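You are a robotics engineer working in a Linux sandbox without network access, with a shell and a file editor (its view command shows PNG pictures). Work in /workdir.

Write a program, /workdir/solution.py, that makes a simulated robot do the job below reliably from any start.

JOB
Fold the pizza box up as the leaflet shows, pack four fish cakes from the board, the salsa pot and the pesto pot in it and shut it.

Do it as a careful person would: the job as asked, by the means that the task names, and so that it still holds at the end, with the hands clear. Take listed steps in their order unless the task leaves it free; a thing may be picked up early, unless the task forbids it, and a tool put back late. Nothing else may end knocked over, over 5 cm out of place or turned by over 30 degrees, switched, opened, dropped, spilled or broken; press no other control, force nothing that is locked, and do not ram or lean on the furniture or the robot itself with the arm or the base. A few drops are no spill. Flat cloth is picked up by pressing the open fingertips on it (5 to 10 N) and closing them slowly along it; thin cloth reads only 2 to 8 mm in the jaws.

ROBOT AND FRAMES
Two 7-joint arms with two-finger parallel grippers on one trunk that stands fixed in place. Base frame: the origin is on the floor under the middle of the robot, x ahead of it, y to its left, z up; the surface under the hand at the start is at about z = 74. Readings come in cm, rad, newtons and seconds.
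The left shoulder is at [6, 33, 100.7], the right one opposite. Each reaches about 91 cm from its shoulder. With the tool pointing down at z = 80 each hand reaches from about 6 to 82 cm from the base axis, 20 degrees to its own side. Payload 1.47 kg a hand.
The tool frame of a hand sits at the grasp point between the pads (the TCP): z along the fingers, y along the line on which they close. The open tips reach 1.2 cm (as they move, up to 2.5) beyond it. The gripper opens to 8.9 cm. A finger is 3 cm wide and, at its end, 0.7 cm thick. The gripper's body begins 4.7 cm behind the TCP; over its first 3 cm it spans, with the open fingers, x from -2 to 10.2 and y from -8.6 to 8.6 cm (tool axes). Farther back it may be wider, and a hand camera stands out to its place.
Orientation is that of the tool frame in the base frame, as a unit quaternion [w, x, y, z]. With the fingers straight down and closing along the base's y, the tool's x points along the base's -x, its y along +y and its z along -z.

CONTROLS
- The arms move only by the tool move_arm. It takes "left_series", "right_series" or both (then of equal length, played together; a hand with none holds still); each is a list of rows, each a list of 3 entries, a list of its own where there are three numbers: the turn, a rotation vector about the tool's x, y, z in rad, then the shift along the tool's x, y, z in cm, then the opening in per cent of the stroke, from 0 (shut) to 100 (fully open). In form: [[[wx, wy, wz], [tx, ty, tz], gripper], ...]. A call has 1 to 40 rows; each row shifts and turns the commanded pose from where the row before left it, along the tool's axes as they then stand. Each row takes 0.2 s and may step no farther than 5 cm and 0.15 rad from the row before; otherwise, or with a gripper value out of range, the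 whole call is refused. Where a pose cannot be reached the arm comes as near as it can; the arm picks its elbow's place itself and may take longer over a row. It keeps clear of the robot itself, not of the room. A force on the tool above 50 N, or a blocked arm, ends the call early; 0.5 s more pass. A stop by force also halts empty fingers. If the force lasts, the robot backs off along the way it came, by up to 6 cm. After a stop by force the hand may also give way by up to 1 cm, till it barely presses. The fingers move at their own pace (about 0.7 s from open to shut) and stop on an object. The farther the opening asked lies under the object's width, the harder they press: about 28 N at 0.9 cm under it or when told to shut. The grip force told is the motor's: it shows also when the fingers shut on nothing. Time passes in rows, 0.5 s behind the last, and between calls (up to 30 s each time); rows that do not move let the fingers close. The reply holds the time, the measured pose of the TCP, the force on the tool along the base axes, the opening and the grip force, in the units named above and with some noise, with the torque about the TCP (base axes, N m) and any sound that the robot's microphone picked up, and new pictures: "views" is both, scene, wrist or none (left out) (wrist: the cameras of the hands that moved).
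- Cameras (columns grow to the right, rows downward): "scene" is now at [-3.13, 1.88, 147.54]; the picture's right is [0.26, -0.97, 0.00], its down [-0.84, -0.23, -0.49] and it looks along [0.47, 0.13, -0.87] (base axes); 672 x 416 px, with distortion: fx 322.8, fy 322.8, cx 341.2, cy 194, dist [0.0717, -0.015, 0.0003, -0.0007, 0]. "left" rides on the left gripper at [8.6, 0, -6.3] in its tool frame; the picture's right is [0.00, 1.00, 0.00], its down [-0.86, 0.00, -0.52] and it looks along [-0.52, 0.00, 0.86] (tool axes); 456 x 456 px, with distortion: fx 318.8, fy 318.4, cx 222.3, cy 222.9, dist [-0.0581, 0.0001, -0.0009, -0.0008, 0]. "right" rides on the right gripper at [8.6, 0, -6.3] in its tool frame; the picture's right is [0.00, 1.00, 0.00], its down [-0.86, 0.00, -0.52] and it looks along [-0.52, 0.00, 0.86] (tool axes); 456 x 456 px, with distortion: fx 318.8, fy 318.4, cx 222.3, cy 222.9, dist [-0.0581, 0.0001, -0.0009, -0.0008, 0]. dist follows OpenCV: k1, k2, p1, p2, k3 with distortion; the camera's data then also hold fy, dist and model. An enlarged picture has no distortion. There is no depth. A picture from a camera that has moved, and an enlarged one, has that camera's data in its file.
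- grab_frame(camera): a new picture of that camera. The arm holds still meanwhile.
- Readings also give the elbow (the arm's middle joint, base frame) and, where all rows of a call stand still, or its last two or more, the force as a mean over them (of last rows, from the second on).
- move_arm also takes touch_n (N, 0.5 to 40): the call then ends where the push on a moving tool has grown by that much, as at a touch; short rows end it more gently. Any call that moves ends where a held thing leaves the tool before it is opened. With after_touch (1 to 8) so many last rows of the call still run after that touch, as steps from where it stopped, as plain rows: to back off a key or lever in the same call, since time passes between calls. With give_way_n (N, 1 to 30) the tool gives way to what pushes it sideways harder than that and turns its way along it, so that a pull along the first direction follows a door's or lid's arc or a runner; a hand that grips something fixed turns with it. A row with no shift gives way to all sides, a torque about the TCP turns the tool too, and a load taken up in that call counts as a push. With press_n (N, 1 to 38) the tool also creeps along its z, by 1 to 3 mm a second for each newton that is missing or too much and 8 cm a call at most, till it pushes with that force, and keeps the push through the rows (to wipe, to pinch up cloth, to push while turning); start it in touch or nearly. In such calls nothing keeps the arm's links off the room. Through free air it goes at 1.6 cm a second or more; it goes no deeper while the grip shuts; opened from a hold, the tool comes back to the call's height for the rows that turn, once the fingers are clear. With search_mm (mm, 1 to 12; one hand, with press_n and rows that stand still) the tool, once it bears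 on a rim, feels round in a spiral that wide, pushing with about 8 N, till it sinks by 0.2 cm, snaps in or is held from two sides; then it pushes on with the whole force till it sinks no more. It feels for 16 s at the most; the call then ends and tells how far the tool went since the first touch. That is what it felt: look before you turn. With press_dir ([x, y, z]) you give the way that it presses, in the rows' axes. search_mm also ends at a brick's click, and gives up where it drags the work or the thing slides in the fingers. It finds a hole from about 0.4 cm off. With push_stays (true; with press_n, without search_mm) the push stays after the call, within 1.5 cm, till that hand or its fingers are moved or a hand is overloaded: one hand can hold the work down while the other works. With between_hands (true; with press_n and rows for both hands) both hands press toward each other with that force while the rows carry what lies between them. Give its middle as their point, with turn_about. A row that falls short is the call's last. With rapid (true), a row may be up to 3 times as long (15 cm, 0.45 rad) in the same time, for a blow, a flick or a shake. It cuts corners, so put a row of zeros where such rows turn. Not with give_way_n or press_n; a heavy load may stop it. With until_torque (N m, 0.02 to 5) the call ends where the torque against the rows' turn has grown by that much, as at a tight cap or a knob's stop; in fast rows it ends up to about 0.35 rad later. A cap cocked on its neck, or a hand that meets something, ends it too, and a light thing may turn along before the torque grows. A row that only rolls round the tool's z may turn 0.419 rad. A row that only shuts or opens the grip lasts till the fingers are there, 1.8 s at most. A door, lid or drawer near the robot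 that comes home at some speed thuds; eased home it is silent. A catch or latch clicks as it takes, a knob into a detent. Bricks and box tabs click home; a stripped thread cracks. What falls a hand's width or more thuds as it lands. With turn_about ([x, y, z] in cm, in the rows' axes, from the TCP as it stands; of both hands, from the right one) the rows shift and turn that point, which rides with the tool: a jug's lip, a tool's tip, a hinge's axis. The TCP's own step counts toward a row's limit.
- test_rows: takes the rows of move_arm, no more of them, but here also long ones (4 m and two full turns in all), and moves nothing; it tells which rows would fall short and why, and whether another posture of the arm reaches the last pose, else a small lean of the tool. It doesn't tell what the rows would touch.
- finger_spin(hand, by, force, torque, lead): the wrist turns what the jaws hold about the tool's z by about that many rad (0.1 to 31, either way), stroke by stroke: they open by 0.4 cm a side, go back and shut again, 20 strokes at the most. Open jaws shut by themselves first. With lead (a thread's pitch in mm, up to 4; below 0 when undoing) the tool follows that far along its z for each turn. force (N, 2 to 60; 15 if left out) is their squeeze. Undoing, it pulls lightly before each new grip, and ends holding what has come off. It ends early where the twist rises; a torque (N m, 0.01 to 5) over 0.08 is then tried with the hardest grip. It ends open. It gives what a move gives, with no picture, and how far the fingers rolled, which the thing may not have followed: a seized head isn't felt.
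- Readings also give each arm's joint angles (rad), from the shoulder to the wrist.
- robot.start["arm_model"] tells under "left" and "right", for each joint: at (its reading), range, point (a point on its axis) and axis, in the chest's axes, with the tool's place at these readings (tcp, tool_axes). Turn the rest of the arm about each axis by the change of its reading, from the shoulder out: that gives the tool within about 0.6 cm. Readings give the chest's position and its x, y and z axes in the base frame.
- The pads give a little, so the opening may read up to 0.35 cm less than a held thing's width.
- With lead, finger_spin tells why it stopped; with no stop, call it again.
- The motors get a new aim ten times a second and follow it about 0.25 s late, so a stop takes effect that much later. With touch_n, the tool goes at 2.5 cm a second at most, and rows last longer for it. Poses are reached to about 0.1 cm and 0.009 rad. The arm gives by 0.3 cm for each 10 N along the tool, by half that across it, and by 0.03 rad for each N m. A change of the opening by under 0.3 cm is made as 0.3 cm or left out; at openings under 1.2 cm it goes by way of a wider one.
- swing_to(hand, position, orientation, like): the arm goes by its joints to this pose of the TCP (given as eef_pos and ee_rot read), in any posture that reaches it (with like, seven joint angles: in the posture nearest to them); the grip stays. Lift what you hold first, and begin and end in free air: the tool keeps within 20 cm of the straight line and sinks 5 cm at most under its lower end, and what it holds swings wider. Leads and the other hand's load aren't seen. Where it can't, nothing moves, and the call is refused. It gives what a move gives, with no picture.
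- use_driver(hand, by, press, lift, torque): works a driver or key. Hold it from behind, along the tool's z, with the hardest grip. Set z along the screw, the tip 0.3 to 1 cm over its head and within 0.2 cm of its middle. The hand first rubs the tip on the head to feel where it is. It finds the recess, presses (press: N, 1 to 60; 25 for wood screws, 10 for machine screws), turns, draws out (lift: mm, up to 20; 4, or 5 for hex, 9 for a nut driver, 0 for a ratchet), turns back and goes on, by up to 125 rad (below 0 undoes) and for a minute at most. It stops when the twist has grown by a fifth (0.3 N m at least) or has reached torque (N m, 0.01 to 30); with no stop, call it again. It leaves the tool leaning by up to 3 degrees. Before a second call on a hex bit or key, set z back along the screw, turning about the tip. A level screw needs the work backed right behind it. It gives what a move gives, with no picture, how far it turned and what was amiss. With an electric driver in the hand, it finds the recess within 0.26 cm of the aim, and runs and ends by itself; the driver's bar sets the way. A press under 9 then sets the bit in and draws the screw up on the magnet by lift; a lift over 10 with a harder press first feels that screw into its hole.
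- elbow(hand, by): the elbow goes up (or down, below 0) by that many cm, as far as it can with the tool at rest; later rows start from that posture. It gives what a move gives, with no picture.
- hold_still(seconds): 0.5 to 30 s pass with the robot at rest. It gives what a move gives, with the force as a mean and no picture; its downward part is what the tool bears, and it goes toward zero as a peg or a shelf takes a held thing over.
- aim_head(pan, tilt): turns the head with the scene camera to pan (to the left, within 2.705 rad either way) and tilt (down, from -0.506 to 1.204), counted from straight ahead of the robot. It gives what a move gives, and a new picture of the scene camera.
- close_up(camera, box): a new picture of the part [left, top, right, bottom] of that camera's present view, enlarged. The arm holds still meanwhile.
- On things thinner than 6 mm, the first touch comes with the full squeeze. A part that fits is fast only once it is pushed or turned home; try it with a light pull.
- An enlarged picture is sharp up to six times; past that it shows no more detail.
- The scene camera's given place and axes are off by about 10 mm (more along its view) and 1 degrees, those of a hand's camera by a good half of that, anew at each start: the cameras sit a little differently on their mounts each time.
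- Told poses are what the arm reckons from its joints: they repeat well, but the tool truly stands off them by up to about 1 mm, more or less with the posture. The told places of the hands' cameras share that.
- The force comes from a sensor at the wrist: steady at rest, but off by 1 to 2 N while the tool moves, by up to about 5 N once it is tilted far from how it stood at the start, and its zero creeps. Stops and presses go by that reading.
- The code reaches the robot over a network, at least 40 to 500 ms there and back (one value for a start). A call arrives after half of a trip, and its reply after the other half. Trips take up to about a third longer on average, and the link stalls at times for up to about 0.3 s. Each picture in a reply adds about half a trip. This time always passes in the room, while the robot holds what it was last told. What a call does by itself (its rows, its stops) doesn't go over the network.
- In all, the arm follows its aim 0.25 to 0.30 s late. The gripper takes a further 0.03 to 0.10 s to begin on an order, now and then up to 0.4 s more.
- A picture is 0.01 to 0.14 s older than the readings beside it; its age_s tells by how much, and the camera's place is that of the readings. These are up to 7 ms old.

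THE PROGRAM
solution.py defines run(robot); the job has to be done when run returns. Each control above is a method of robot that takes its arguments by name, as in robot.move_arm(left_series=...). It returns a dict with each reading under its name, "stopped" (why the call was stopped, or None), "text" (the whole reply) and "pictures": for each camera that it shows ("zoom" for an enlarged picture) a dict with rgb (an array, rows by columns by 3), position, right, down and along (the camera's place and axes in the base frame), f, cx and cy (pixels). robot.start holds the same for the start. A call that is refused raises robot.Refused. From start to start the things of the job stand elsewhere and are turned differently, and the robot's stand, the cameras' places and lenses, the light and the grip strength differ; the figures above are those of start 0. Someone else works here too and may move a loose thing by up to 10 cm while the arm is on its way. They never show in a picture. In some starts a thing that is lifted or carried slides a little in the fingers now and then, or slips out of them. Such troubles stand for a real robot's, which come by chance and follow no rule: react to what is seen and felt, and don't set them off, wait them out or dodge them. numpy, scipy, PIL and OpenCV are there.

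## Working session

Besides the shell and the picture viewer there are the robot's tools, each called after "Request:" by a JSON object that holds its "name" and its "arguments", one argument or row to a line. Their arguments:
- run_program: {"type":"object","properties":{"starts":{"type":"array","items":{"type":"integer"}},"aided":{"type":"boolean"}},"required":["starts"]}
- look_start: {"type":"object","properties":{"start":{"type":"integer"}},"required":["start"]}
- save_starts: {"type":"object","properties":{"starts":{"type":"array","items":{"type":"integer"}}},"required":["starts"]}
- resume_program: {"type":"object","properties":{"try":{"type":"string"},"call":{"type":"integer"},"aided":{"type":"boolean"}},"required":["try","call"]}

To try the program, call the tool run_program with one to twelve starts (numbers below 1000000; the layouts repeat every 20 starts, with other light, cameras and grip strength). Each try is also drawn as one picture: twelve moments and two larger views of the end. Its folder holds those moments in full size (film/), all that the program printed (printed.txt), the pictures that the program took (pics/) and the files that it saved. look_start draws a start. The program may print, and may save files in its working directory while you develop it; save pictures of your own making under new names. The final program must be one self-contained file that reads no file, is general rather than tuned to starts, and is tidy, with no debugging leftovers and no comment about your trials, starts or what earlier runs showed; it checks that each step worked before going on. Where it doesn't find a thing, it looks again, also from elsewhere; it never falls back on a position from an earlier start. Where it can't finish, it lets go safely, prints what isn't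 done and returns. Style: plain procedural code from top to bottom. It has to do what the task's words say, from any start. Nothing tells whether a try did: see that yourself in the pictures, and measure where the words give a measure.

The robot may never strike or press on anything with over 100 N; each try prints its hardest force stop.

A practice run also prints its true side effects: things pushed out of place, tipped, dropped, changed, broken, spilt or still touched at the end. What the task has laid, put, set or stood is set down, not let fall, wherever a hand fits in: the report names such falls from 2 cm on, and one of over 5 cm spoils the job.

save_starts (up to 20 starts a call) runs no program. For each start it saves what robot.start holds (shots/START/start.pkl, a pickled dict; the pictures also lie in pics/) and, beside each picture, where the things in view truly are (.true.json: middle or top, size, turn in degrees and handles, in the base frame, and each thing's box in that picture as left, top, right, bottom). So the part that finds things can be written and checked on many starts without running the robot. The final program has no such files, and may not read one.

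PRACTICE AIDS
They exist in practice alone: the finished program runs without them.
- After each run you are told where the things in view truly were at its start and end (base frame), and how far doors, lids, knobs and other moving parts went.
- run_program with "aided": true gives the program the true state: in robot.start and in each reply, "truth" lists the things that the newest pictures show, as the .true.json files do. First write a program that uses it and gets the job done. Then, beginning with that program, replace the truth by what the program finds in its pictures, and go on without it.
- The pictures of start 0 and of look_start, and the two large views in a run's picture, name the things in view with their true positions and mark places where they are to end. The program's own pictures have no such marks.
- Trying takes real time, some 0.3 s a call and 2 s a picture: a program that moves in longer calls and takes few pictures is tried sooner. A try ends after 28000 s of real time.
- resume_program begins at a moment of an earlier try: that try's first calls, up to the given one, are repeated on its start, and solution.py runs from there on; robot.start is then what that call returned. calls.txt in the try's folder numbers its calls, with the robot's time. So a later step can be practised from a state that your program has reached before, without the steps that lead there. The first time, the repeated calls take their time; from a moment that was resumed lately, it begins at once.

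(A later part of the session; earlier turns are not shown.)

View /workdir/pics/m123.png

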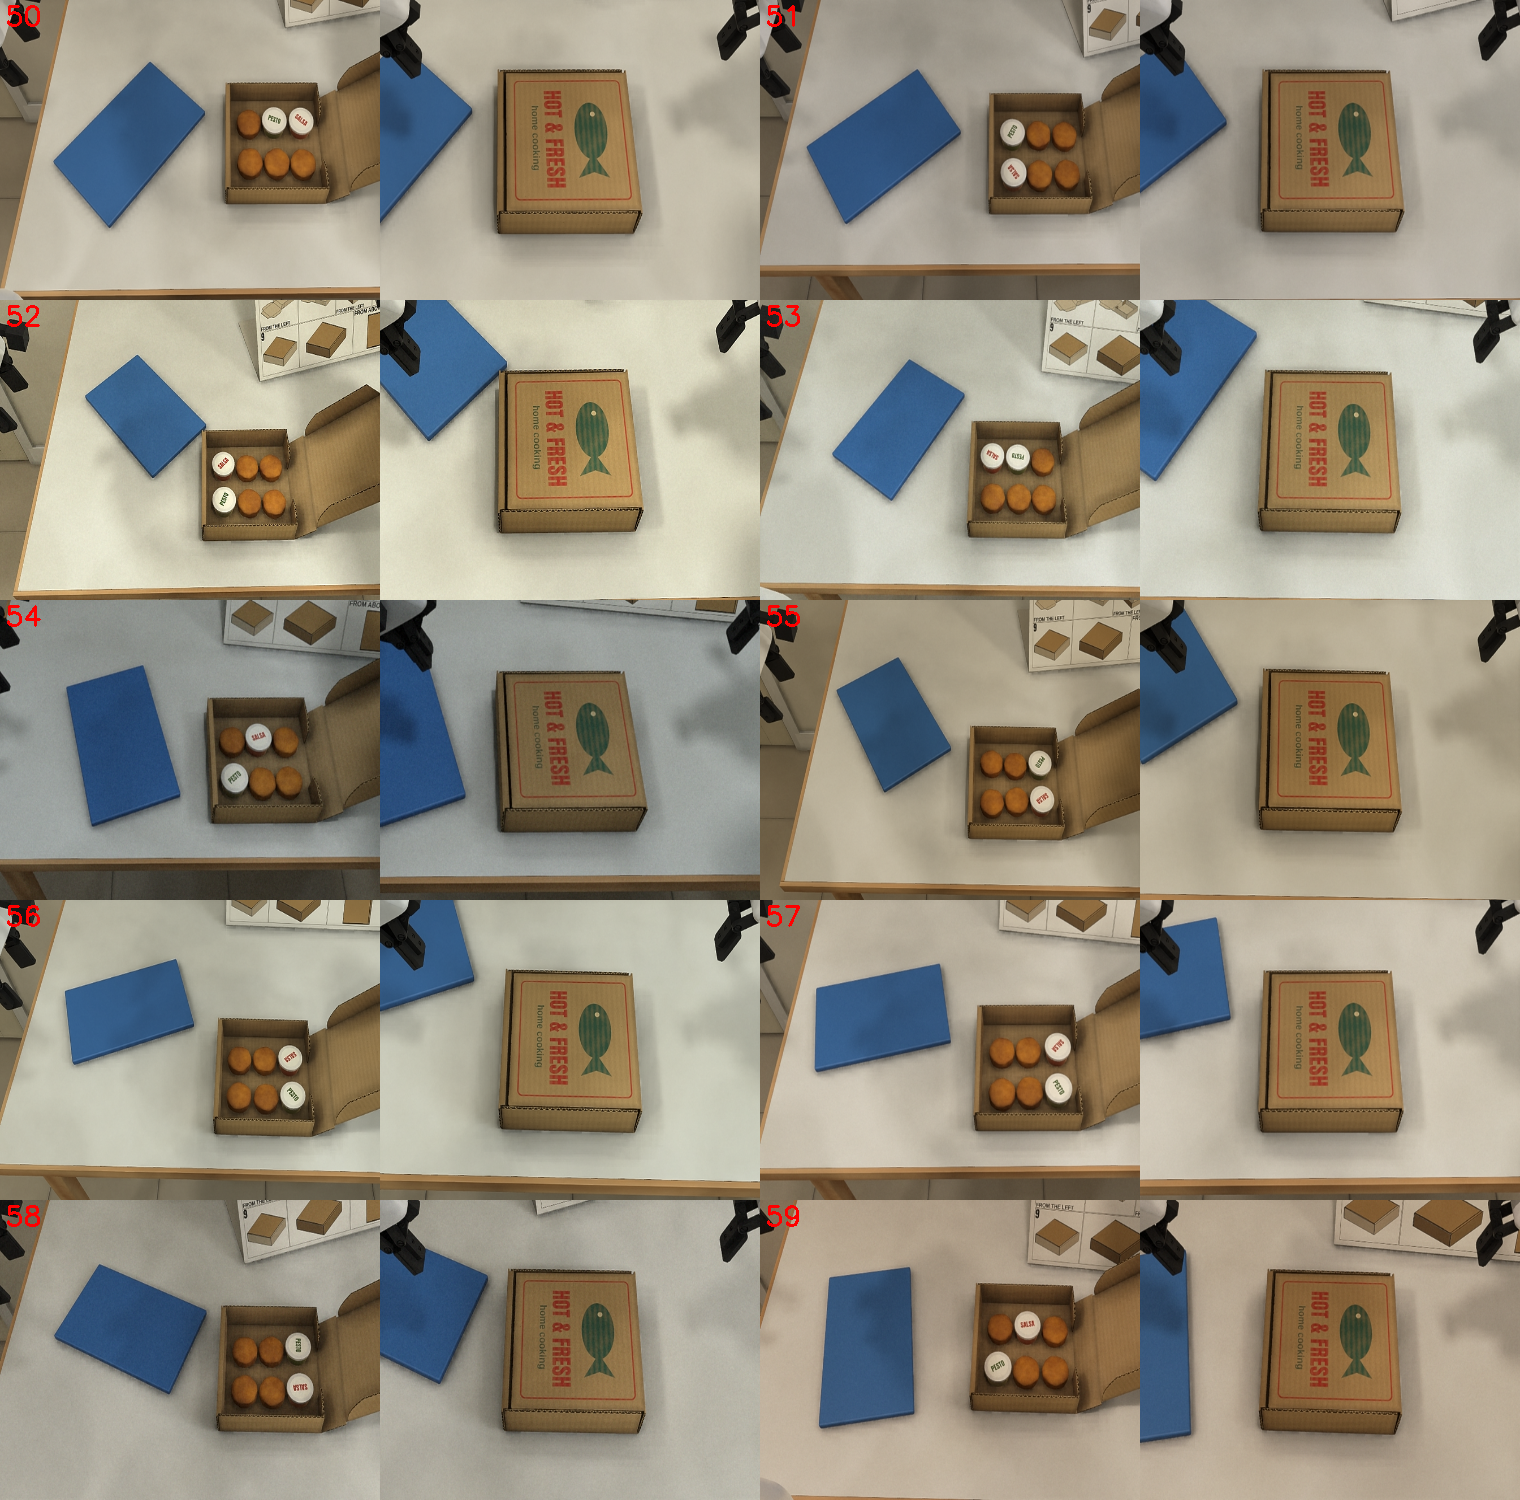

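Request:
{"name": "run_program", "arguments": {
  "starts": [60,61,62,63,64,65,66,67,68,69]
}}

```text
start 60: the program ran to its end; ended at 778 s after 377 calls; force stops 0; side effects: fish cake was let fall 3 cm into its place; picture: runs/124_start60/film.png
truly, at the start (base frame, cm): pizza box middle [36.3, -8.8, 74.1], turned -178.0 degrees; fish cake middle [44.7, 29.6, 76.2], turned 169.0 degrees; pizza box inside top [36.3, -9.0, 74.3], turned -178.0 degrees; fish cake middle [34.0, 35.0, 76.2], turned 19.0 degrees; fish cake middle [36.8, 26.9, 76.2], turned 119.0 degrees; fish cake middle [41.9, 37.8, 76.2], turned 69.0 degrees; salsa pot middle [39.7, 18.4, 76.5], turned -161.0 degrees; pesto pot middle [47.6, 21.1, 76.5], turned -141.0 degrees; pizza box left front ear middle [47.9, 3.9, 74.1], turned to -0.0 degrees (shut 90.0, open 0.0); pizza box front wall middle [35.8, 3.2, 74.1], turned to -0.0 degrees (shut 90.0, open 0.0); pizza box wall top middle [35.7, 6.0, 74.1], turned to -0.0 degrees (shut 90.0, open 0.0); pizza box left side middle [48.3, -8.4, 74.1], turned to 0.0 degrees (shut 90.0, open 0.0); board middle [40.8, 28.1, 74.6], turned -161.0 degrees; pizza box inner wall middle [35.6, 8.6, 74.1], turned to 0.0 degrees (shut 90.0, open 0.0); pizza box right front ear middle [23.8, 2.9, 74.1], turned to -0.0 degrees (shut 90.0, open 0.0); pizza box left back ear middle [48.8, -20.4, 74.1], turned to 0.0 degrees (shut 90.0, open 0.0)
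truly, at the end (base frame, cm): pizza box middle [42.7, -3.5, 74.1], turned 180.0 degrees; fish cake middle [46.5, -3.9, 75.3], turned 118.0 degrees; pizza box inside top [42.7, -3.7, 74.3], turned 180.0 degrees; fish cake middle [39.0, -4.0, 75.3], turned 170.0 degrees; fish cake middle [46.6, 1.4, 75.3], turned 19.0 degrees; fish cake middle [39.4, 3.2, 76.7], turned 5.0 degrees; pizza box wall top middle [42.7, 5.8, 79.0], turned to 81.9 degrees (shut 90.0, open 0.0); pizza box lid flap middle [42.7, 5.0, 77.4], turned to 88.0 degrees (shut 90.0, open 0.0); pizza box front wall middle [42.7, 6.2, 76.6], turned to 89.5 degrees (shut 90.0, open 0.0); pizza box inner wall middle [42.7, 5.5, 76.7], turned to 97.1 degrees (shut 90.0, open 0.0); pizza box back wall middle [42.6, -13.3, 76.6], turned to 87.3 degrees (shut 90.0, open 0.0); board middle [40.8, 28.1, 74.6], turned -161.0 degrees; pizza box left back ear middle [49.6, -12.9, 76.6], turned to 89.4 degrees (shut 90.0, open 0.0); pizza box lid middle [42.7, -4.2, 79.2], turned to 91.3 degrees (shut 90.0, open 0.0); pizza box right lid wing middle [33.6, -3.8, 77.3], turned to 95.2 degrees (shut 90.0, open 0.0); pizza box left lid wing middle [51.9, -3.9, 77.3], turned to 89.8 degrees (shut 90.0, open 0.0)
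truly, parts that move: pizza box left front ear turns from 90 (shut) to 0 (open) degrees: -0 at the start, -27.9 to 151.1 on the way, 89.6 at the end; pizza box front wall turns from 90 (shut) to 0 (open) degrees: -0 at the start, -0 to 90.6 on the way, 89.5 at the end; pizza box wall top turns from 90 (shut) to 0 (open) degrees: -0 at the start, -0 to 97.8 on the way, 81.9 at the end; pizza box left side turns from 90 (shut) to 0 (open) degrees: 0 at the start, 0 to 146.7 on the way, 89.5 at the end; pizza box inner wall turns from 90 (shut) to 0 (open) degrees: 0 at the start, -2.2 to 109.5 on the way, 97.1 at the end; pizza box right front ear turns from 90 (shut) to 0 (open) degrees: -0 at the start, -27.9 to 150.5 on the way, 89.6 at the end; pizza box left back ear turns from 90 (shut) to 0 (open) degrees: 0 at the start, -27.9 to 153.3 on the way, 89.4 at the end; pizza box lid flap turns from 90 (shut) to 0 (open) degrees: 0 at the start, 0 to 107.5 on the way, 88 at the end
The box is folded, packed and shut.

start 61: the program ran to its end; ended at 721 s after 375 calls; force stops 0; side effects: none; picture: runs/124_start61/film.png
truly, at the start (base frame, cm): pizza box middle [47.9, -19.7, 74.1], turned -159.0 degrees; fish cake middle [48.1, 16.7, 76.2], turned -106.0 degrees; pizza box inside top [47.9, -19.9, 74.3], turned -159.0 degrees; fish cake middle [36.8, 12.7, 76.2], turned -156.0 degrees; fish cake middle [40.6, 20.4, 76.2], turned -56.0 degrees; fish cake middle [44.3, 9.0, 76.2], turned 154.0 degrees; salsa pot middle [52.1, 24.8, 76.5], turned -26.0 degrees; pesto pot middle [44.5, 28.5, 76.5], turned -6.0 degrees; pizza box front wall middle [43.6, -8.4, 74.1], turned to -0.0 degrees (shut 90.0, open 0.0); pizza box wall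 top middle [42.7, -5.9, 74.1], turned to -0.0 degrees (shut 90.0, open 0.0); pizza box inner wall middle [41.7, -3.3, 74.1], turned to 0.0 degrees (shut 90.0, open 0.0); pizza box right front ear middle [32.3, -12.5, 74.1], turned to -0.0 degrees (shut 90.0, open 0.0); pizza box right side middle [36.6, -24.0, 74.1], turned to 0.0 degrees (shut 90.0, open 0.0); pizza box left front ear middle [54.8, -4.0, 74.1], turned to -0.0 degrees (shut 90.0, open 0.0); pizza box left side middle [59.2, -15.5, 74.1], turned to 0.0 degrees (shut 90.0, open 0.0); board middle [44.4, 18.8, 74.6], turned -26.0 degrees
truly, at the end (base frame, cm): pizza box middle [43.0, -13.2, 74.1], turned 179.0 degrees; pesto pot middle [39.5, -8.4, 75.6], turned -7.0 degrees; pizza box wall top middle [43.1, -3.8, 79.0], turned to 81.1 degrees (shut 90.0, open 0.0); pizza box front wall middle [43.1, -3.5, 76.6], turned to 89.5 degrees (shut 90.0, open 0.0); pizza box inner wall middle [43.1, -4.2, 76.7], turned to 98.0 degrees (shut 90.0, open 0.0); pizza box lid flap middle [43.1, -4.7, 76.9], turned to 86.8 degrees (shut 90.0, open 0.0); pizza box back wall middle [42.8, -23.0, 76.6], turned to 87.4 degrees (shut 90.0, open 0.0); pizza box right front ear middle [36.4, -3.8, 76.5], turned to 89.6 degrees (shut 90.0, open 0.0); board middle [44.4, 18.8, 74.6], turned -26.0 degrees; pizza box left back ear middle [49.8, -22.6, 76.6], turned to 89.6 degrees (shut 90.0, open 0.0); pizza box lid middle [43.0, -13.9, 78.9], turned to 92.8 degrees (shut 90.0, open 0.0); pizza box right lid wing middle [33.9, -13.5, 77.0], turned to 95.4 degrees (shut 90.0, open 0.0); pizza box left lid wing middle [52.1, -13.7, 77.0], turned to 90.3 degrees (shut 90.0, open 0.0); pizza box left side middle [52.6,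 -13.3, 76.6], turned to 89.2 degrees (shut 90.0, open 0.0); pizza box right side middle [33.4, -13.1, 76.6], turned to 91.5 degrees (shut 90.0, open 0.0); box leaflet middle [79.9, -31.5, 87.3], turned -74.0 degrees
truly, parts that move: pizza box front wall turns from 90 (shut) to 0 (open) degrees: -0 at the start, -0 to 90.5 on the way, 89.5 at the end; pizza box wall top turns from 90 (shut) to 0 (open) degrees: -0 at the start, -0 to 97.6 on the way, 81.1 at the end; pizza box inner wall turns from 90 (shut) to 0 (open) degrees: 0 at the start, -1.4 to 109.7 on the way, 98 at the end; pizza box right front ear turns from 90 (shut) to 0 (open) degrees: -0 at the start, -27.9 to 151.2 on the way, 89.6 at the end; pizza box right side turns from 90 (shut) to 0 (open) degrees: 0 at the start, 0 to 146.6 on the way, 91.5 at the end; pizza box left front ear turns from 90 (shut) to 0 (open) degrees: -0 at the start, -27.9 to 151.9 on the way, 89.6 at the end; pizza box left side turns from 90 (shut) to 0 (open) degrees: 0 at the start, 0 to 146.6 on the way, 89.2 at the end; pizza box right lid wing turns from 90 (shut) to 0 (open) degrees: 0 at the start, 0 to 162.2 on the way, 95.4 at the end
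The box is folded, packed and shut.

start 62: the program ran to its end; ended at 724 s after 355 calls; force stops 0; side effects: none; picture: runs/124_start62/film.png
truly, at the start (base frame, cm): pizza box middle [55.9, -12.5, 74.1], turned 175.0 degrees; fish cake middle [54.3, 30.0, 76.2], turned -49.0 degrees; pizza box inside top [55.8, -12.7, 74.3], turned 175.0 degrees; fish cake middle [58.7, 22.6, 76.2], turned -149.0 degrees; fish cake middle [51.4, 18.3, 76.2], turned -99.0 degrees; fish cake middle [47.0, 25.7, 76.2], turned 1.0 degrees; salsa pot middle [49.7, 37.8, 76.5], turned 31.0 degrees; pesto pot middle [42.5, 33.5, 76.5], turned 51.0 degrees; board middle [50.6, 28.1, 74.6], turned 31.0 degrees; pizza box right front ear middle [45.0, 0.8, 74.1], turned to -0.0 degrees (shut 90.0, open 0.0); pizza box right side middle [43.8, -11.4, 74.1], turned to 0.0 degrees (shut 90.0, open 0.0); pizza box front wall middle [57.0, -0.5, 74.1], turned to -0.0 degrees (shut 90.0, open 0.0); pizza box right back ear middle [42.8, -23.4, 74.1], turned to 0.0 degrees (shut 90.0, open 0.0); pizza box wall top middle [57.2, 2.2, 74.1], turned to -0.0 degrees (shut 90.0, open 0.0); pizza box inner wall middle [57.5, 4.9, 74.1], turned to 0.0 degrees (shut 90.0, open 0.0); pizza box back wall middle [54.7, -24.6, 74.1], turned to -0.0 degrees (shut 90.0, open 0.0)
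truly, at the end (base frame, cm): pizza box middle [45.8, -3.9, 74.1], turned 180.0 degrees; salsa pot middle [41.9, 1.2, 75.6], turned 29.0 degrees; pizza box wall top middle [45.8, 5.4, 79.0], turned to 81.7 degrees (shut 90.0, open 0.0); pizza box front wall middle [45.8, 5.7, 76.6], turned to 89.5 degrees (shut 90.0, open 0.0); pizza box inner wall middle [45.8, 5.0, 76.7], turned to 97.3 degrees (shut 90.0, open 0.0); pizza box lid flap middle [45.8, 4.6, 76.8], turned to 86.6 degrees (shut 90.0, open 0.0); pizza box back wall middle [45.8, -13.7, 76.6], turned to 87.4 degrees (shut 90.0, open 0.0); board middle [50.6, 28.1, 74.6], turned 31.0 degrees; pizza box left back ear middle [52.8, -13.3, 76.6], turned to 89.4 degrees (shut 90.0, open 0.0); pizza box lid middle [45.8, -4.6, 78.9], turned to 93.1 degrees (shut 90.0, open 0.0); pizza box left lid wing middle [55.0, -4.3, 77.0], turned to 90.0 degrees (shut 90.0, open 0.0); pizza box right lid wing middle [36.8, -4.3, 77.0], turned to 94.8 degrees (shut 90.0, open 0.0); pizza box left side middle [55.5, -3.9, 76.6], turned to 89.4 degrees (shut 90.0, open 0.0); pizza box right side middle [36.2, -3.9, 76.6], turned to 90.2 degrees (shut 90.0, open 0.0); box leaflet middle [88.3, -22.0, 87.3], turned -88.0 degrees
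truly, parts that move: pizza box right front ear turns from 90 (shut) to 0 (open) degrees: -0 at the start, -21.8 to 152.3 on the way, 89.6 at the end; pizza box right side turns from 90 (shut) to 0 (open) degrees: 0 at the start, 0 to 144 on the way, 90.2 at the end; pizza box front wall turns from 90 (shut) to 0 (open) degrees: -0 at the start, -0 to 90.8 on the way, 89.5 at the end; pizza box right back ear turns from 90 (shut) to 0 (open) degrees: 0 at the start, -21.8 to 159.1 on the way, 89.4 at the end; pizza box wall top turns from 90 (shut) to 0 (open) degrees: -0 at the start, -0 to 98.1 on the way, 81.7 at the end; pizza box inner wall turns from 90 (shut) to 0 (open) degrees: 0 at the start, -3.5 to 108.9 on the way, 97.3 at the end; pizza box back wall turns from 90 (shut) to 0 (open) degrees: -0 at the start, -0.1 to 90.5 on the way, 87.4 at the end; pizza box lid flap turns from 90 (shut) to 0 (open) degrees: 0 at the start, 0 to 104 on the way, 86.6 at the end
The box is folded, packed and shut.

start 63: the program ran to its end; ended at 725 s after 368 calls; force stops 0; side effects: none; picture: runs/124_start63/film.png
truly, at the start (base frame, cm): pizza box middle [39.4, -18.3, 74.1], turned 173.0 degrees; fish cake middle [51.0, 16.2, 76.2], turned -44.0 degrees; pizza box inside top [39.4, -18.5, 74.3], turned 173.0 degrees; fish cake middle [43.0, 25.1, 76.2], turned 6.0 degrees; fish cake middle [51.5, 24.6, 76.2], turned -94.0 degrees; fish cake middle [42.4, 16.7, 76.2], turned 56.0 degrees; salsa pot middle [34.0, 25.7, 76.5], turned 86.0 degrees; pesto pot middle [33.4, 17.3, 76.5], turned 106.0 degrees; board middle [42.5, 20.9, 74.6], turned 86.0 degrees; pizza box front wall middle [40.9, -6.3, 74.1], turned to -0.0 degrees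 (shut 90.0, open 0.0); pizza box wall top middle [41.3, -3.6, 74.1], turned to -0.0 degrees (shut 90.0, open 0.0); pizza box left front ear middle [52.9, -7.7, 74.1], turned to -0.0 degrees (shut 90.0, open 0.0); pizza box left side middle [51.4, -19.9, 74.1], turned to 0.0 degrees (shut 90.0, open 0.0); pizza box inner wall middle [41.6, -0.9, 74.1], turned to 0.0 degrees (shut 90.0, open 0.0); pizza box right front ear middle [29.0, -4.6, 74.1], turned to -0.0 degrees (shut 90.0, open 0.0); pizza box right side middle [27.4, -16.8, 74.1], turned to 0.0 degrees (shut 90.0, open 0.0)
truly, at the end (base frame, cm): pizza box middle [43.0, -3.7, 74.1], turned 179.0 degrees; salsa pot middle [39.1, 1.3, 75.6], turned 85.0 degrees; pizza box wall top middle [43.1, 5.6, 79.0], turned to 81.4 degrees (shut 90.0, open 0.0); board middle [42.5, 20.9, 74.6], turned 86.0 degrees; pizza box front wall middle [43.1, 6.0, 76.6], turned to 89.5 degrees (shut 90.0, open 0.0); pizza box inner wall middle [43.1, 5.3, 76.7], turned to 97.6 degrees (shut 90.0, open 0.0); pizza box lid flap middle [43.1, 4.8, 76.7], turned to 86.4 degrees (shut 90.0, open 0.0); pizza box back wall middle [42.9, -13.5, 76.6], turned to 87.4 degrees (shut 90.0, open 0.0); pizza box left back ear middle [49.9, -13.1, 76.6], turned to 89.5 degrees (shut 90.0, open 0.0); pizza box lid middle [43.0, -4.4, 78.8], turned to 93.3 degrees (shut 90.0, open 0.0); pizza box right lid wing middle [34.0, -4.0, 77.0], turned to 96.1 degrees (shut 90.0, open 0.0); pizza box right side middle [33.4, -3.6, 76.6], turned to 90.7 degrees (shut 90.0, open 0.0); pizza box left lid wing middle [52.2, -4.2, 76.9], turned to 90.1 degrees (shut 90.0, open 0.0); pizza box left side middle [52.7, -3.8, 76.6], turned to 89.3 degrees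 (shut 90.0, open 0.0); box leaflet middle [73.3, -26.3, 87.3], turned -108.0 degrees
truly, parts that move: pizza box front wall turns from 90 (shut) to 0 (open) degrees: -0 at the start, -0 to 90.5 on the way, 89.5 at the end; pizza box wall top turns from 90 (shut) to 0 (open) degrees: -0 at the start, -0 to 97.4 on the way, 81.4 at the end; pizza box left front ear turns from 90 (shut) to 0 (open) degrees: -0 at the start, -29.7 to 156 on the way, 89.6 at the end; pizza box left side turns from 90 (shut) to 0 (open) degrees: 0 at the start, 0 to 147.2 on the way, 89.3 at the end; pizza box inner wall turns from 90 (shut) to 0 (open) degrees: 0 at the start, -1.2 to 109.1 on the way, 97.6 at the end; pizza box right front ear turns from 90 (shut) to 0 (open) degrees: -0 at the start, -24.4 to 151.6 on the way, 89.6 at the end; pizza box right side turns from 90 (shut) to 0 (open) degrees: 0 at the start, 0 to 144.9 on the way, 90.7 at the end; pizza box lid flap turns from 90 (shut) to 0 (open) degrees: 0 at the start, 0 to 105.9 on the way, 86.4 at the end
The box is folded, packed and shut.

start 64: the program ran to its end; ended at 762 s after 378 calls; force stops 0; side effects: none; picture: runs/124_start64/film.png
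truly, at the start (base frame, cm): pizza box middle [50.4, -31.0, 74.1], turned -177.0 degrees; fish cake middle [55.0, 1.9, 76.2], turned -167.0 degrees; pizza box inside top [50.4, -31.2, 74.3], turned -177.0 degrees; fish cake middle [61.7, -3.2, 76.2], turned 143.0 degrees; fish cake middle [60.2, 8.7, 76.2], turned -67.0 degrees; fish cake middle [66.9, 3.6, 76.2], turned -117.0 degrees; salsa pot middle [72.4, 10.8, 76.5], turned -37.0 degrees; pesto pot middle [65.7, 15.8, 76.5], turned -17.0 degrees; pizza box front wall middle [49.7, -18.9, 74.1], turned to -0.0 degrees (shut 90.0, open 0.0); pizza box wall top middle [49.6, -16.2, 74.1], turned to -0.0 degrees (shut 90.0, open 0.0); pizza box inner wall middle [49.4, -13.5, 74.1], turned to 0.0 degrees (shut 90.0, open 0.0); pizza box left front ear middle [61.8, -18.1, 74.1], turned to -0.0 degrees (shut 90.0, open 0.0); pizza box left side middle [62.4, -30.3, 74.1], turned to 0.0 degrees (shut 90.0, open 0.0); pizza box right front ear middle [37.7, -19.4, 74.1], turned to -0.0 degrees (shut 90.0, open 0.0); pizza box right side middle [38.3, -31.7, 74.1], turned to 0.0 degrees (shut 90.0, open 0.0); pizza box back wall middle [51.0, -43.1, 74.1], turned to -0.0 degrees (shut 90.0, open 0.0)
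truly, at the end (base frame, cm): pizza box middle [50.4, -20.7, 74.1], turned 180.0 degrees; pesto pot middle [46.7, -15.7, 75.6], turned -18.0 degrees; pizza box wall top middle [50.5, -11.4, 79.0], turned to 81.4 degrees (shut 90.0, open 0.0); pizza box front wall middle [50.5, -11.0, 76.6], turned to 89.5 degrees (shut 90.0, open 0.0); pizza box inner wall middle [50.5, -11.7, 76.7], turned to 97.7 degrees (shut 90.0, open 0.0); pizza box lid flap middle [50.5, -12.2, 76.7], turned to 86.3 degrees (shut 90.0, open 0.0); pizza box back wall middle [50.3, -30.5, 76.6], turned to 87.4 degrees (shut 90.0, open 0.0); pizza box right front ear middle [43.8, -11.3, 76.5], turned to 89.6 degrees (shut 90.0, open 0.0); pizza box left back ear middle [57.3, -30.1, 76.6], turned to 89.5 degrees (shut 90.0, open 0.0); board middle [63.7, 6.3, 74.6], turned -37.0 degrees; pizza box lid middle [50.4, -21.4, 78.8], turned to 93.4 degrees (shut 90.0, open 0.0); pizza box right lid wing middle [41.3, -21.1, 76.9], turned to 93.8 degrees (shut 90.0, open 0.0); pizza box right side middle [40.8, -20.6, 76.6], turned to 91.4 degrees (shut 90.0, open 0.0); pizza box left lid wing middle [59.6, -21.2, 76.9], turned to 90.0 degrees (shut 90.0, open 0.0); pizza box left side middle [60.1, -20.8, 76.6], turned to 89.3 degrees (shut 90.0, open 0.0)
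truly, parts that move: pizza box front wall turns from 90 (shut) to 0 (open) degrees: -0 at the start, -0 to 90.5 on the way, 89.5 at the end; pizza box wall top turns from 90 (shut) to 0 (open) degrees: -0 at the start, -0.4 to 97.9 on the way, 81.4 at the end; pizza box inner wall turns from 90 (shut) to 0 (open) degrees: 0 at the start, -1.8 to 109.1 on the way, 97.7 at the end; pizza box left front ear turns from 90 (shut) to 0 (open) degrees: -0 at the start, -27.2 to 147.3 on the way, 89.6 at the end; pizza box left side turns from 90 (shut) to 0 (open) degrees: 0 at the start, 0 to 146 on the way, 89.3 at the end; pizza box right front ear turns from 90 (shut) to 0 (open) degrees: -0 at the start, -27.9 to 152.6 on the way, 89.6 at the end; pizza box right side turns from 90 (shut) to 0 (open) degrees: 0 at the start, 0 to 146.6 on the way, 91.4 at the end; pizza box back wall turns from 90 (shut) to 0 (open) degrees: -0 at the start, -0.2 to 90.5 on the way, 87.4 at the end
The box is folded, packed and shut.

start 65: the program ran to its end; ended at 811 s after 378 calls; force stops 0; side effects: none; picture: runs/124_start65/film.png
truly, at the start (base frame, cm): pizza box middle [42.5, -14.2, 74.1], turned 156.0 degrees; fish cake middle [48.5, 26.5, 76.2], turned -11.0 degrees; pizza box inside top [42.4, -14.3, 74.3], turned 156.0 degrees; fish cake middle [51.4, 18.4, 76.2], turned -111.0 degrees; fish cake middle [59.3, 21.2, 76.2], turned -161.0 degrees; fish cake middle [56.4, 29.3, 76.2], turned -61.0 degrees; salsa pot middle [53.4, 37.8, 76.5], turned 19.0 degrees; pesto pot middle [45.5, 35.0, 76.5], turned 39.0 degrees; pizza box front wall middle [47.4, -3.1, 74.1], turned to -0.0 degrees (shut 90.0, open 0.0); board middle [52.4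, 28.1, 74.6], turned 19.0 degrees; pizza box wall top middle [48.5, -0.6, 74.1], turned to -0.0 degrees (shut 90.0, open 0.0); pizza box inner wall middle [49.6, 1.8, 74.1], turned to 0.0 degrees (shut 90.0, open 0.0); pizza box left side middle [53.5, -19.1, 74.1], turned to 0.0 degrees (shut 90.0, open 0.0); pizza box left front ear middle [58.5, -7.9, 74.1], turned to -0.0 degrees (shut 90.0, open 0.0); pizza box right side middle [31.5, -9.3, 74.1], turned to 0.0 degrees (shut 90.0, open 0.0); pizza box right front ear middle [36.4, 1.9, 74.1], turned to -0.0 degrees (shut 90.0, open 0.0)
truly, at the end (base frame, cm): pizza box middle [43.0, -3.8, 74.1], turned 180.0 degrees; salsa pot middle [39.1, 1.3, 75.6], turned 19.0 degrees; pizza box wall top middle [43.0, 5.5, 79.0], turned to 81.6 degrees (shut 90.0, open 0.0); pizza box front wall middle [43.0, 5.9, 76.6], turned to 89.5 degrees (shut 90.0, open 0.0); pizza box inner wall middle [43.0, 5.2, 76.7], turned to 97.5 degrees (shut 90.0, open 0.0); pizza box lid flap middle [43.0, 4.7, 76.8], turned to 86.5 degrees (shut 90.0, open 0.0); pizza box back wall middle [43.0, -13.6, 76.6], turned to 87.4 degrees (shut 90.0, open 0.0); pizza box left back ear middle [49.9, -13.2, 76.6], turned to 89.4 degrees (shut 90.0, open 0.0); board middle [52.4, 28.1, 74.6], turned 19.0 degrees; pizza box lid middle [43.0, -4.5, 78.9], turned to 93.1 degrees (shut 90.0, open 0.0); pizza box right lid wing middle [34.0, -4.2, 77.0], turned to 96.3 degrees (shut 90.0, open 0.0); pizza box right side middle [33.4, -3.8, 76.6], turned to 91.5 degrees (shut 90.0, open 0.0); pizza box left lid wing middle [52.2, -4.2, 77.0], turned to 89.8 degrees (shut 90.0, open 0.0); pizza box left side middle [52.6, -3.8, 76.6], turned to 89.4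 degrees (shut 90.0, open 0.0); box leaflet middle [78.0, -32.6, 87.3], turned -109.0 degrees
truly, parts that move: pizza box front wall turns from 90 (shut) to 0 (open) degrees: -0 at the start, -0 to 90.5 on the way, 89.5 at the end; pizza box wall top turns from 90 (shut) to 0 (open) degrees: -0 at the start, -0 to 97.7 on the way, 81.6 at the end; pizza box inner wall turns from 90 (shut) to 0 (open) degrees: 0 at the start, -1.4 to 108.9 on the way, 97.5 at the end; pizza box left side turns from 90 (shut) to 0 (open) degrees: 0 at the start, 0 to 146.6 on the way, 89.4 at the end; pizza box left front ear turns from 90 (shut) to 0 (open) degrees: -0 at the start, -27.9 to 150.3 on the way, 89.6 at the end; pizza box right side turns from 90 (shut) to 0 (open) degrees: 0 at the start, 0 to 148.7 on the way, 91.5 at the end; pizza box right front ear turns from 90 (shut) to 0 (open) degrees: -0 at the start, -36.6 to 150.5 on the way, 89.6 at the end; pizza box lid flap turns from 90 (shut) to 0 (open) degrees: 0 at the start, 0 to 108.4 on the way, 86.5 at the end
The box is folded, packed and shut.

start 66: the program ran to its end; ended at 702 s after 351 calls; force stops 0; side effects: none; picture: runs/124_start66/film.png
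truly, at the start (base frame, cm): pizza box middle [39.7, -21.1, 74.1], turned -176.0 degrees; fish cake middle [44.7, 11.0, 76.2], turned -121.0 degrees; pizza box inside top [39.8, -21.2, 74.3], turned -176.0 degrees; fish cake middle [53.0, 12.3, 76.2], turned -171.0 degrees; fish cake middle [51.6, 20.8, 76.2], turned -71.0 degrees; fish cake middle [43.3, 19.5, 76.2], turned -21.0 degrees; salsa pot middle [50.2, 29.7, 76.5], turned 9.0 degrees; pesto pot middle [41.9, 28.4, 76.5], turned 29.0 degrees; board middle [47.4, 20.3, 74.6], turned 9.0 degrees; pizza box front wall middle [38.9, -9.0, 74.1], turned to -0.0 degrees (shut 90.0, open 0.0); pizza box wall top middle [38.7, -6.3, 74.1], turned to -0.0 degrees (shut 90.0, open 0.0); pizza box inner wall middle [38.5, -3.6, 74.1], turned to 0.0 degrees (shut 90.0, open 0.0); pizza box right front ear middle [26.9, -9.7, 74.1], turned to -0.0 degrees (shut 90.0, open 0.0); pizza box left front ear middle [50.9, -8.0, 74.1], turned to -0.0 degrees (shut 90.0, open 0.0); pizza box right side middle [27.7, -21.9, 74.1], turned to 0.0 degrees (shut 90.0, open 0.0); pizza box left side middle [51.8, -20.2, 74.1], turned to 0.0 degrees (shut 90.0, open 0.0)
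truly, at the end (base frame, cm): pizza box middle [43.2, -9.8, 74.1], turned 180.0 degrees; salsa pot middle [39.5, -4.7, 75.6], turned 9.0 degrees; pizza box wall top middle [43.2, -0.5, 79.0], turned to 81.1 degrees (shut 90.0, open 0.0); pizza box front wall middle [43.2, -0.2, 76.6], turned to 89.5 degrees (shut 90.0, open 0.0); pizza box inner wall middle [43.2, -0.9, 76.7], turned to 97.9 degrees (shut 90.0, open 0.0); pizza box lid flap middle [43.2, -1.3, 76.9], turned to 86.7 degrees (shut 90.0, open 0.0); pizza box back wall middle [43.1, -19.6, 76.6], turned to 87.4 degrees (shut 90.0, open 0.0); board middle [47.4, 20.3, 74.6], turned 9.0 degrees; pizza box right front ear middle [36.5, -0.5, 76.6], turned to 89.6 degrees (shut 90.0, open 0.0); pizza box left back ear middle [50.1, -19.2, 76.6], turned to 89.4 degrees (shut 90.0, open 0.0); pizza box lid middle [43.2, -10.6, 78.9], turned to 92.9 degrees (shut 90.0, open 0.0); pizza box right lid wing middle [34.2, -10.2, 77.0], turned to 95.5 degrees (shut 90.0, open 0.0); pizza box right side middle [33.5, -9.8, 76.6], turned to 89.5 degrees (shut 90.0, open 0.0); pizza box left lid wing middle [52.4, -10.3, 77.0], turned to 90.3 degrees (shut 90.0, open 0.0); pizza box left side middle [52.9, -9.9, 76.6], turned to 89.3 degrees (shut 90.0, open 0.0); box leaflet middle [71.6, -39.1, 87.3], turned -108.0 degrees
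truly, parts that move: pizza box front wall turns from 90 (shut) to 0 (open) degrees: -0 at the start, -0 to 90.6 on the way, 89.5 at the end; pizza box wall top turns from 90 (shut) to 0 (open) degrees: -0 at the start, -0 to 97.4 on the way, 81.1 at the end; pizza box inner wall turns from 90 (shut) to 0 (open) degrees: 0 at the start, -1.4 to 109.3 on the way, 97.9 at the end; pizza box right front ear turns from 90 (shut) to 0 (open) degrees: -0 at the start, -26.1 to 152.4 on the way, 89.6 at the end; pizza box left front ear turns from 90 (shut) to 0 (open) degrees: -0 at the start, -27.9 to 151.2 on the way, 89.6 at the end; pizza box right side turns from 90 (shut) to 0 (open) degrees: 0 at the start, 0 to 145.5 on the way, 89.5 at the end; pizza box left side turns from 90 (shut) to 0 (open) degrees: 0 at the start, 0 to 146.7 on the way, 89.3 at the end; pizza box lid flap turns from 90 (shut) to 0 (open) degrees: 0 at the start, 0 to 102.7 on the way, 86.7 at the end
The box is folded, packed and shut.

start 67: the program ran to its end; ended at 723 s after 377 calls; force stops 0; side effects: none; picture: runs/124_start67/film.png
truly, at the start (base frame, cm): pizza box middle [44.4, -9.7, 74.1], turned 164.0 degrees; fish cake middle [71.9, 18.7, 76.2], turned -103.0 degrees; pizza box inside top [44.4, -9.9, 74.3], turned 164.0 degrees; fish cake middle [61.6, 12.4, 76.2], turned 47.0 degrees; fish cake middle [70.0, 10.5, 76.2], turned -53.0 degrees; fish cake middle [63.5, 20.6, 76.2], turned -3.0 degrees; salsa pot middle [54.7, 22.6, 76.5], turned 77.0 degrees; pesto pot middle [52.9, 14.4, 76.5], turned 97.0 degrees; pizza box left side middle [56.0, -13.1, 74.1], turned to 0.0 degrees (shut 90.0, open 0.0); pizza box back wall middle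 [41.0, -21.3, 74.1], turned to -0.0 degrees (shut 90.0, open 0.0); board middle [62.4, 16.6, 74.6], turned 77.0 degrees; pizza box left back ear middle [52.6, -24.6, 74.1], turned to 0.0 degrees (shut 90.0, open 0.0); pizza box inner wall middle [49.4, 7.1, 74.1], turned to 0.0 degrees (shut 90.0, open 0.0); pizza box front wall middle [47.8, 1.9, 74.1], turned to -0.0 degrees (shut 90.0, open 0.0); pizza box left front ear middle [59.5, -1.3, 74.1], turned to -0.0 degrees (shut 90.0, open 0.0); pizza box right side middle [32.9, -6.3, 74.1], turned to 0.0 degrees (shut 90.0, open 0.0)
truly, at the end (base frame, cm): pizza box middle [45.7, -5.5, 74.1], turned 180.0 degrees; fish cake middle [41.7, -0.3, 75.3], turned -102.0 degrees; pizza box wall top middle [45.7, 3.9, 79.0], turned to 83.1 degrees (shut 90.0, open 0.0); pizza box front wall middle [45.7, 4.2, 76.6], turned to 89.4 degrees (shut 90.0, open 0.0); pizza box inner wall middle [45.7, 3.5, 76.7], turned to 96.0 degrees (shut 90.0, open 0.0); pizza box lid flap middle [45.7, 3.0, 76.8], turned to 86.6 degrees (shut 90.0, open 0.0); pizza box back wall middle [45.6, -15.3, 76.6], turned to 87.4 degrees (shut 90.0, open 0.0); pizza box left back ear middle [52.6, -14.9, 76.6], turned to 89.4 degrees (shut 90.0, open 0.0); board middle [62.4, 16.6, 74.6], turned 77.0 degrees; pizza box lid middle [45.6, -6.2, 78.9], turned to 93.0 degrees (shut 90.0, open 0.0); pizza box right lid wing middle [36.6, -5.9, 77.0], turned to 94.9 degrees (shut 90.0, open 0.0); pizza box left lid wing middle [54.8, -6.0, 77.0], turned to 90.2 degrees (shut 90.0, open 0.0); pizza box left side middle [55.3, -5.6, 76.6], turned to 89.3 degrees (shut 90.0, open 0.0); pizza box right side middle [36.1, -5.5, 76.6], turned to 91.5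 degrees (shut 90.0, open 0.0); box leaflet middle [87.1, -24.1, 87.3], turned -96.0 degrees
truly, parts that move: pizza box left side turns from 90 (shut) to 0 (open) degrees: 0 at the start, 0 to 146.7 on the way, 89.3 at the end; pizza box back wall turns from 90 (shut) to 0 (open) degrees: -0 at the start, -0.1 to 90.5 on the way, 87.4 at the end; pizza box left back ear turns from 90 (shut) to 0 (open) degrees: 0 at the start, -27.9 to 153.5 on the way, 89.4 at the end; pizza box inner wall turns from 90 (shut) to 0 (open) degrees: 0 at the start, -1.7 to 109.1 on the way, 96 at the end; pizza box front wall turns from 90 (shut) to 0 (open) degrees: -0 at the start, -0 to 90.8 on the way, 89.4 at the end; pizza box left front ear turns from 90 (shut) to 0 (open) degrees: -0 at the start, -27.9 to 152.7 on the way, 89.6 at the end; pizza box right side turns from 90 (shut) to 0 (open) degrees: 0 at the start, 0 to 145.9 on the way, 91.5 at the end; pizza box lid flap turns from 90 (shut) to 0 (open) degrees: 0 at the start, 0 to 108.8 on the way, 86.6 at the end
The box is folded, packed and shut.

start 68: the program ran to its end; ended at 735 s after 386 calls; force stops 0; side effects: none; picture: runs/124_start68/film.png
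truly, at the start (base frame, cm): pizza box middle [42.4, -19.0, 74.1], turned -158.0 degrees; fish cake middle [60.5, 20.9, 76.2], turned -66.0 degrees; pizza box inside top [42.5, -19.2, 74.3], turned -158.0 degrees; fish cake middle [54.5, 10.5, 76.2], turned -116.0 degrees; fish cake middle [52.4, 18.8, 76.2], turned -16.0 degrees; fish cake middle [62.6, 12.5, 76.2], turned -166.0 degrees; salsa pot middle [58.3, 29.6, 76.5], turned 14.0 degrees; pesto pot middle [50.2, 27.5, 76.5], turned 34.0 degrees; board middle [56.4, 20.0, 74.6], turned 14.0 degrees; pizza box front wall middle [38.0, -7.8, 74.1], turned to -0.0 degrees (shut 90.0, open 0.0); pizza box left front ear middle [49.1, -3.2, 74.1], turned to -0.0 degrees (shut 90.0, open 0.0); pizza box wall top middle [37.0, -5.2, 74.1], turned to -0.0 degrees (shut 90.0, open 0.0); pizza box left side middle [53.6, -14.6, 74.1], turned to 0.0 degrees (shut 90.0, open 0.0); pizza box inner wall middle [36.0, -2.7, 74.1], turned to 0.0 degrees (shut 90.0, open 0.0); pizza box right front ear middle [26.7, -12.1, 74.1], turned to -0.0 degrees (shut 90.0, open 0.0); pizza box right side middle [31.2, -23.5, 74.1], turned to 0.0 degrees (shut 90.0, open 0.0)
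truly, at the end (base frame, cm): pizza box middle [42.8, -8.7, 74.1], turned 180.0 degrees; salsa pot middle [39.0, -3.7, 75.6], turned 13.0 degrees; pizza box wall top middle [42.8, 0.7, 79.0], turned to 81.8 degrees (shut 90.0, open 0.0); pizza box front wall middle [42.8, 1.0, 76.6], turned to 89.5 degrees (shut 90.0, open 0.0); pizza box inner wall middle [42.8, 0.3, 76.7], turned to 97.3 degrees (shut 90.0, open 0.0); pizza box lid flap middle [42.8, -0.1, 76.8], turned to 86.5 degrees (shut 90.0, open 0.0); pizza box back wall middle [42.8, -18.4, 76.6], turned to 87.4 degrees (shut 90.0, open 0.0); pizza box right front ear middle [36.1, 0.7, 76.6], turned to 89.6 degrees (shut 90.0, open 0.0); pizza box left back ear middle [49.8, -18.0, 76.6], turned to 89.4 degrees (shut 90.0, open 0.0); board middle [56.4, 20.0, 74.6], turned 14.0 degrees; pizza box lid middle [42.8, -9.4, 78.9], turned to 93.1 degrees (shut 90.0, open 0.0); pizza box left lid wing middle [52.0, -9.1, 77.0], turned to 90.1 degrees (shut 90.0, open 0.0); pizza box right lid wing middle [33.8, -9.1, 77.0], turned to 94.7 degrees (shut 90.0, open 0.0); pizza box left side middle [52.5, -8.7, 76.6], turned to 89.3 degrees (shut 90.0, open 0.0); pizza box right side middle [33.2, -8.7, 76.6], turned to 89.5 degrees (shut 90.0, open 0.0)
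truly, parts that move: pizza box front wall turns from 90 (shut) to 0 (open) degrees: -0 at the start, -0 to 90.6 on the way, 89.5 at the end; pizza box left front ear turns from 90 (shut) to 0 (open) degrees: -0 at the start, -28 to 153.1 on the way, 89.6 at the end; pizza box wall top turns from 90 (shut) to 0 (open) degrees: -0 at the start, -0 to 98.1 on the way, 81.8 at the end; pizza box left side turns from 90 (shut) to 0 (open) degrees: 0 at the start, 0 to 146.8 on the way, 89.3 at the end; pizza box inner wall turns from 90 (shut) to 0 (open) degrees: 0 at the start, -3.4 to 109.1 on the way, 97.3 at the end; pizza box right front ear turns from 90 (shut) to 0 (open) degrees: -0 at the start, -29.7 to 153.2 on the way, 89.6 at the end; pizza box right side turns from 90 (shut) to 0 (open) degrees: 0 at the start, 0 to 147.2 on the way, 89.5 at the end; pizza box right lid wing turns from 90 (shut) to 0 (open) degrees: 0 at the start, 0 to 160.9 on the way, 94.7 at the end
The box is folded, packed and shut.

start 69: the program ran to its end; ended at 687 s after 362 calls; force stops 0; side effects: none; picture: runs/124_start69/film.png
truly, at the start (base frame, cm): pizza box middle [39.4, -19.7, 74.1], turned -174.0 degrees; fish cake middle [39.4, 16.7, 76.2], turned 81.0 degrees; pizza box inside top [39.4, -19.8, 74.3], turned -174.0 degrees; fish cake middle [40.8, 25.0, 76.2], turned 131.0 degrees; fish cake middle [49.3, 23.6, 76.2], turned -129.0 degrees; fish cake middle [47.9, 15.3, 76.2], turned -179.0 degrees; salsa pot middle [56.8, 13.8, 76.5], turned -99.0 degrees; pesto pot middle [58.1, 22.1, 76.5], turned -79.0 degrees; pizza box left front ear middle [50.0, -6.2, 74.1], turned to -0.0 degrees (shut 90.0, open 0.0); pizza box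 wall top middle [37.8, -4.9, 74.1], turned to -0.0 degrees (shut 90.0, open 0.0); pizza box front wall middle [38.1, -7.6, 74.1], turned to -0.0 degrees (shut 90.0, open 0.0); pizza box inner wall middle [37.5, -2.3, 74.1], turned to 0.0 degrees (shut 90.0, open 0.0); pizza box left side middle [51.4, -18.3, 74.1], turned to 0.0 degrees (shut 90.0, open 0.0); board middle [48.8, 19.4, 74.6], turned -99.0 degrees; pizza box right front ear middle [26.1, -8.8, 74.1], turned to -0.0 degrees (shut 90.0, open 0.0); pizza box right side middle [27.4, -21.0, 74.1], turned to 0.0 degrees (shut 90.0, open 0.0)
truly, at the end (base frame, cm): pizza box middle [43.1, -4.7, 74.1], turned 179.0 degrees; fish cake middle [39.3, 0.3, 75.3], turned 133.0 degrees; pizza box wall top middle [43.2, 4.7, 79.0], turned to 81.6 degrees (shut 90.0, open 0.0); board middle [48.6, 19.4, 74.6], turned -99.0 degrees; pizza box front wall middle [43.2, 5.0, 76.6], turned to 89.5 degrees (shut 90.0, open 0.0); pizza box inner wall middle [43.2, 4.3, 76.7], turned to 97.5 degrees (shut 90.0, open 0.0); pizza box lid flap middle [43.2, 3.8, 76.8], turned to 86.6 degrees (shut 90.0, open 0.0); pizza box back wall middle [43.0, -14.5, 76.6], turned to 87.4 degrees (shut 90.0, open 0.0); pizza box left front ear middle [49.9, 4.6, 76.6], turned to 89.6 degrees (shut 90.0, open 0.0); pizza box left back ear middle [50.0, -14.1, 76.6], turned to 89.4 degrees (shut 90.0, open 0.0); pizza box lid middle [43.1, -5.4, 78.9], turned to 93.1 degrees (shut 90.0, open 0.0); pizza box right lid wing middle [34.1, -5.0, 77.0], turned to 95.6 degrees (shut 90.0, open 0.0); pizza box right side middle [33.5, -4.6, 76.6], turned to 91.5 degrees (shut 90.0, open 0.0); pizza box left lid wing middle [52.3, -5.2, 77.0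], turned to 90.3 degrees (shut 90.0, open 0.0); pizza box left side middle [52.8, -4.8, 76.6], turned to 89.3 degrees (shut 90.0, open 0.0); box leaflet middle [74.0, -25.1, 87.3], turned -88.0 degrees
truly, parts that move: pizza box left front ear turns from 90 (shut) to 0 (open) degrees: -0 at the start, -27.9 to 152.7 on the way, 89.6 at the end; pizza box wall top turns from 90 (shut) to 0 (open) degrees: -0 at the start, -0 to 98 on the way, 81.6 at the end; pizza box front wall turns from 90 (shut) to 0 (open) degrees: -0 at the start, -0 to 90.5 on the way, 89.5 at the end; pizza box inner wall turns from 90 (shut) to 0 (open) degrees: 0 at the start, -1.4 to 109.4 on the way, 97.5 at the end; pizza box left side turns from 90 (shut) to 0 (open) degrees: 0 at the start, 0 to 146.7 on the way, 89.3 at the end; pizza box right front ear turns from 90 (shut) to 0 (open) degrees: -0 at the start, -27.9 to 152.7 on the way, 89.6 at the end; pizza box right side turns from 90 (shut) to 0 (open) degrees: 0 at the start, 0 to 146.3 on the way, 91.5 at the end; pizza box lid flap turns from 90 (shut) to 0 (open) degrees: 0 at the start, 0 to 107.3 on the way, 86.6 at the end
The box is folded, packed and shut.
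```

```bash
cd /workdir && ls runs/124_start60/pics | grep png | tail -14 | tr '\n' ' '; tail -62 runs/124_start60/calls.txt | head -40 | tr '\n' ';'; python3 - <<'P'
import glob,cv2,numpy as np
z=sorted(glob.glob('runs/124_start60/pics/*.png'))[-10:]
ims=[]
for f in z:
    im=cv2.imread(f); im=cv2.resize(im,(int(im.shape[1]*380/im.shape[0]),380)); im=cv2.copyMakeBorder(im,0,0,0,max(0,480-im.shape[1]),0)[:, -480:] if im.shape[1]>480 else cv2.copyMakeBorder(im,0,0,0,480-im.shape[1],0)
    cv2.putText(im,f.split('/')[-1],(5,25),0,0.8,(0,0,255),2); ims.append(im)
ims=ims[1:]
cv2.imwrite('pics/m60.png',np.concatenate([np.concatenate(ims[i:i+3],1) for i in range(0,9,3)],0))
P
```

```text
340_left.png 349_zoom.png 354_left.png 363_zoom.png 369_left.png 377_zoom.png 382_left.png 391_zoom.png 399_zoom.png 400_zoom.png 402_left.png 404_left.png 407_zoom.png 428_zoom.png 316 646.6 s close_up;317 654.8 s move_arm;318 656.5 s move_arm;319 657.8 s move_arm;320 661.0 s move_arm;321 661.3 s grab_frame;322 662.8 s move_arm;323 663.8 s move_arm;324 666.1 s move_arm;325 667.6 s move_arm;326 669.3 s move_arm;327 670.6 s hold_still;328 671.9 s hold_still;329 672.2 s close_up;330 680.9 s move_arm;331 682.5 s move_arm;332 683.9 s move_arm;333 687.2 s move_arm;334 687.5 s grab_frame;335 689.1 s move_arm;336 690.1 s move_arm;337 692.4 s move_arm;338 694.0 s move_arm;339 696.2 s move_arm;340 697.5 s hold_still;341 698.8 s hold_still;342 699.1 s close_up;343 703.6 s move_arm;344 705.0 s hold_still;345 706.3 s hold_still;346 711.3 s move_arm;347 713.0 s move_arm;348 714.2 s move_arm;349 717.0 s move_arm;350 717.3 s close_up;351 718.0 s close_up;352 720.0 s move_arm;353 720.3 s grab_frame;354 722.8 s move_arm;355 723.1 s grab_frame;
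```

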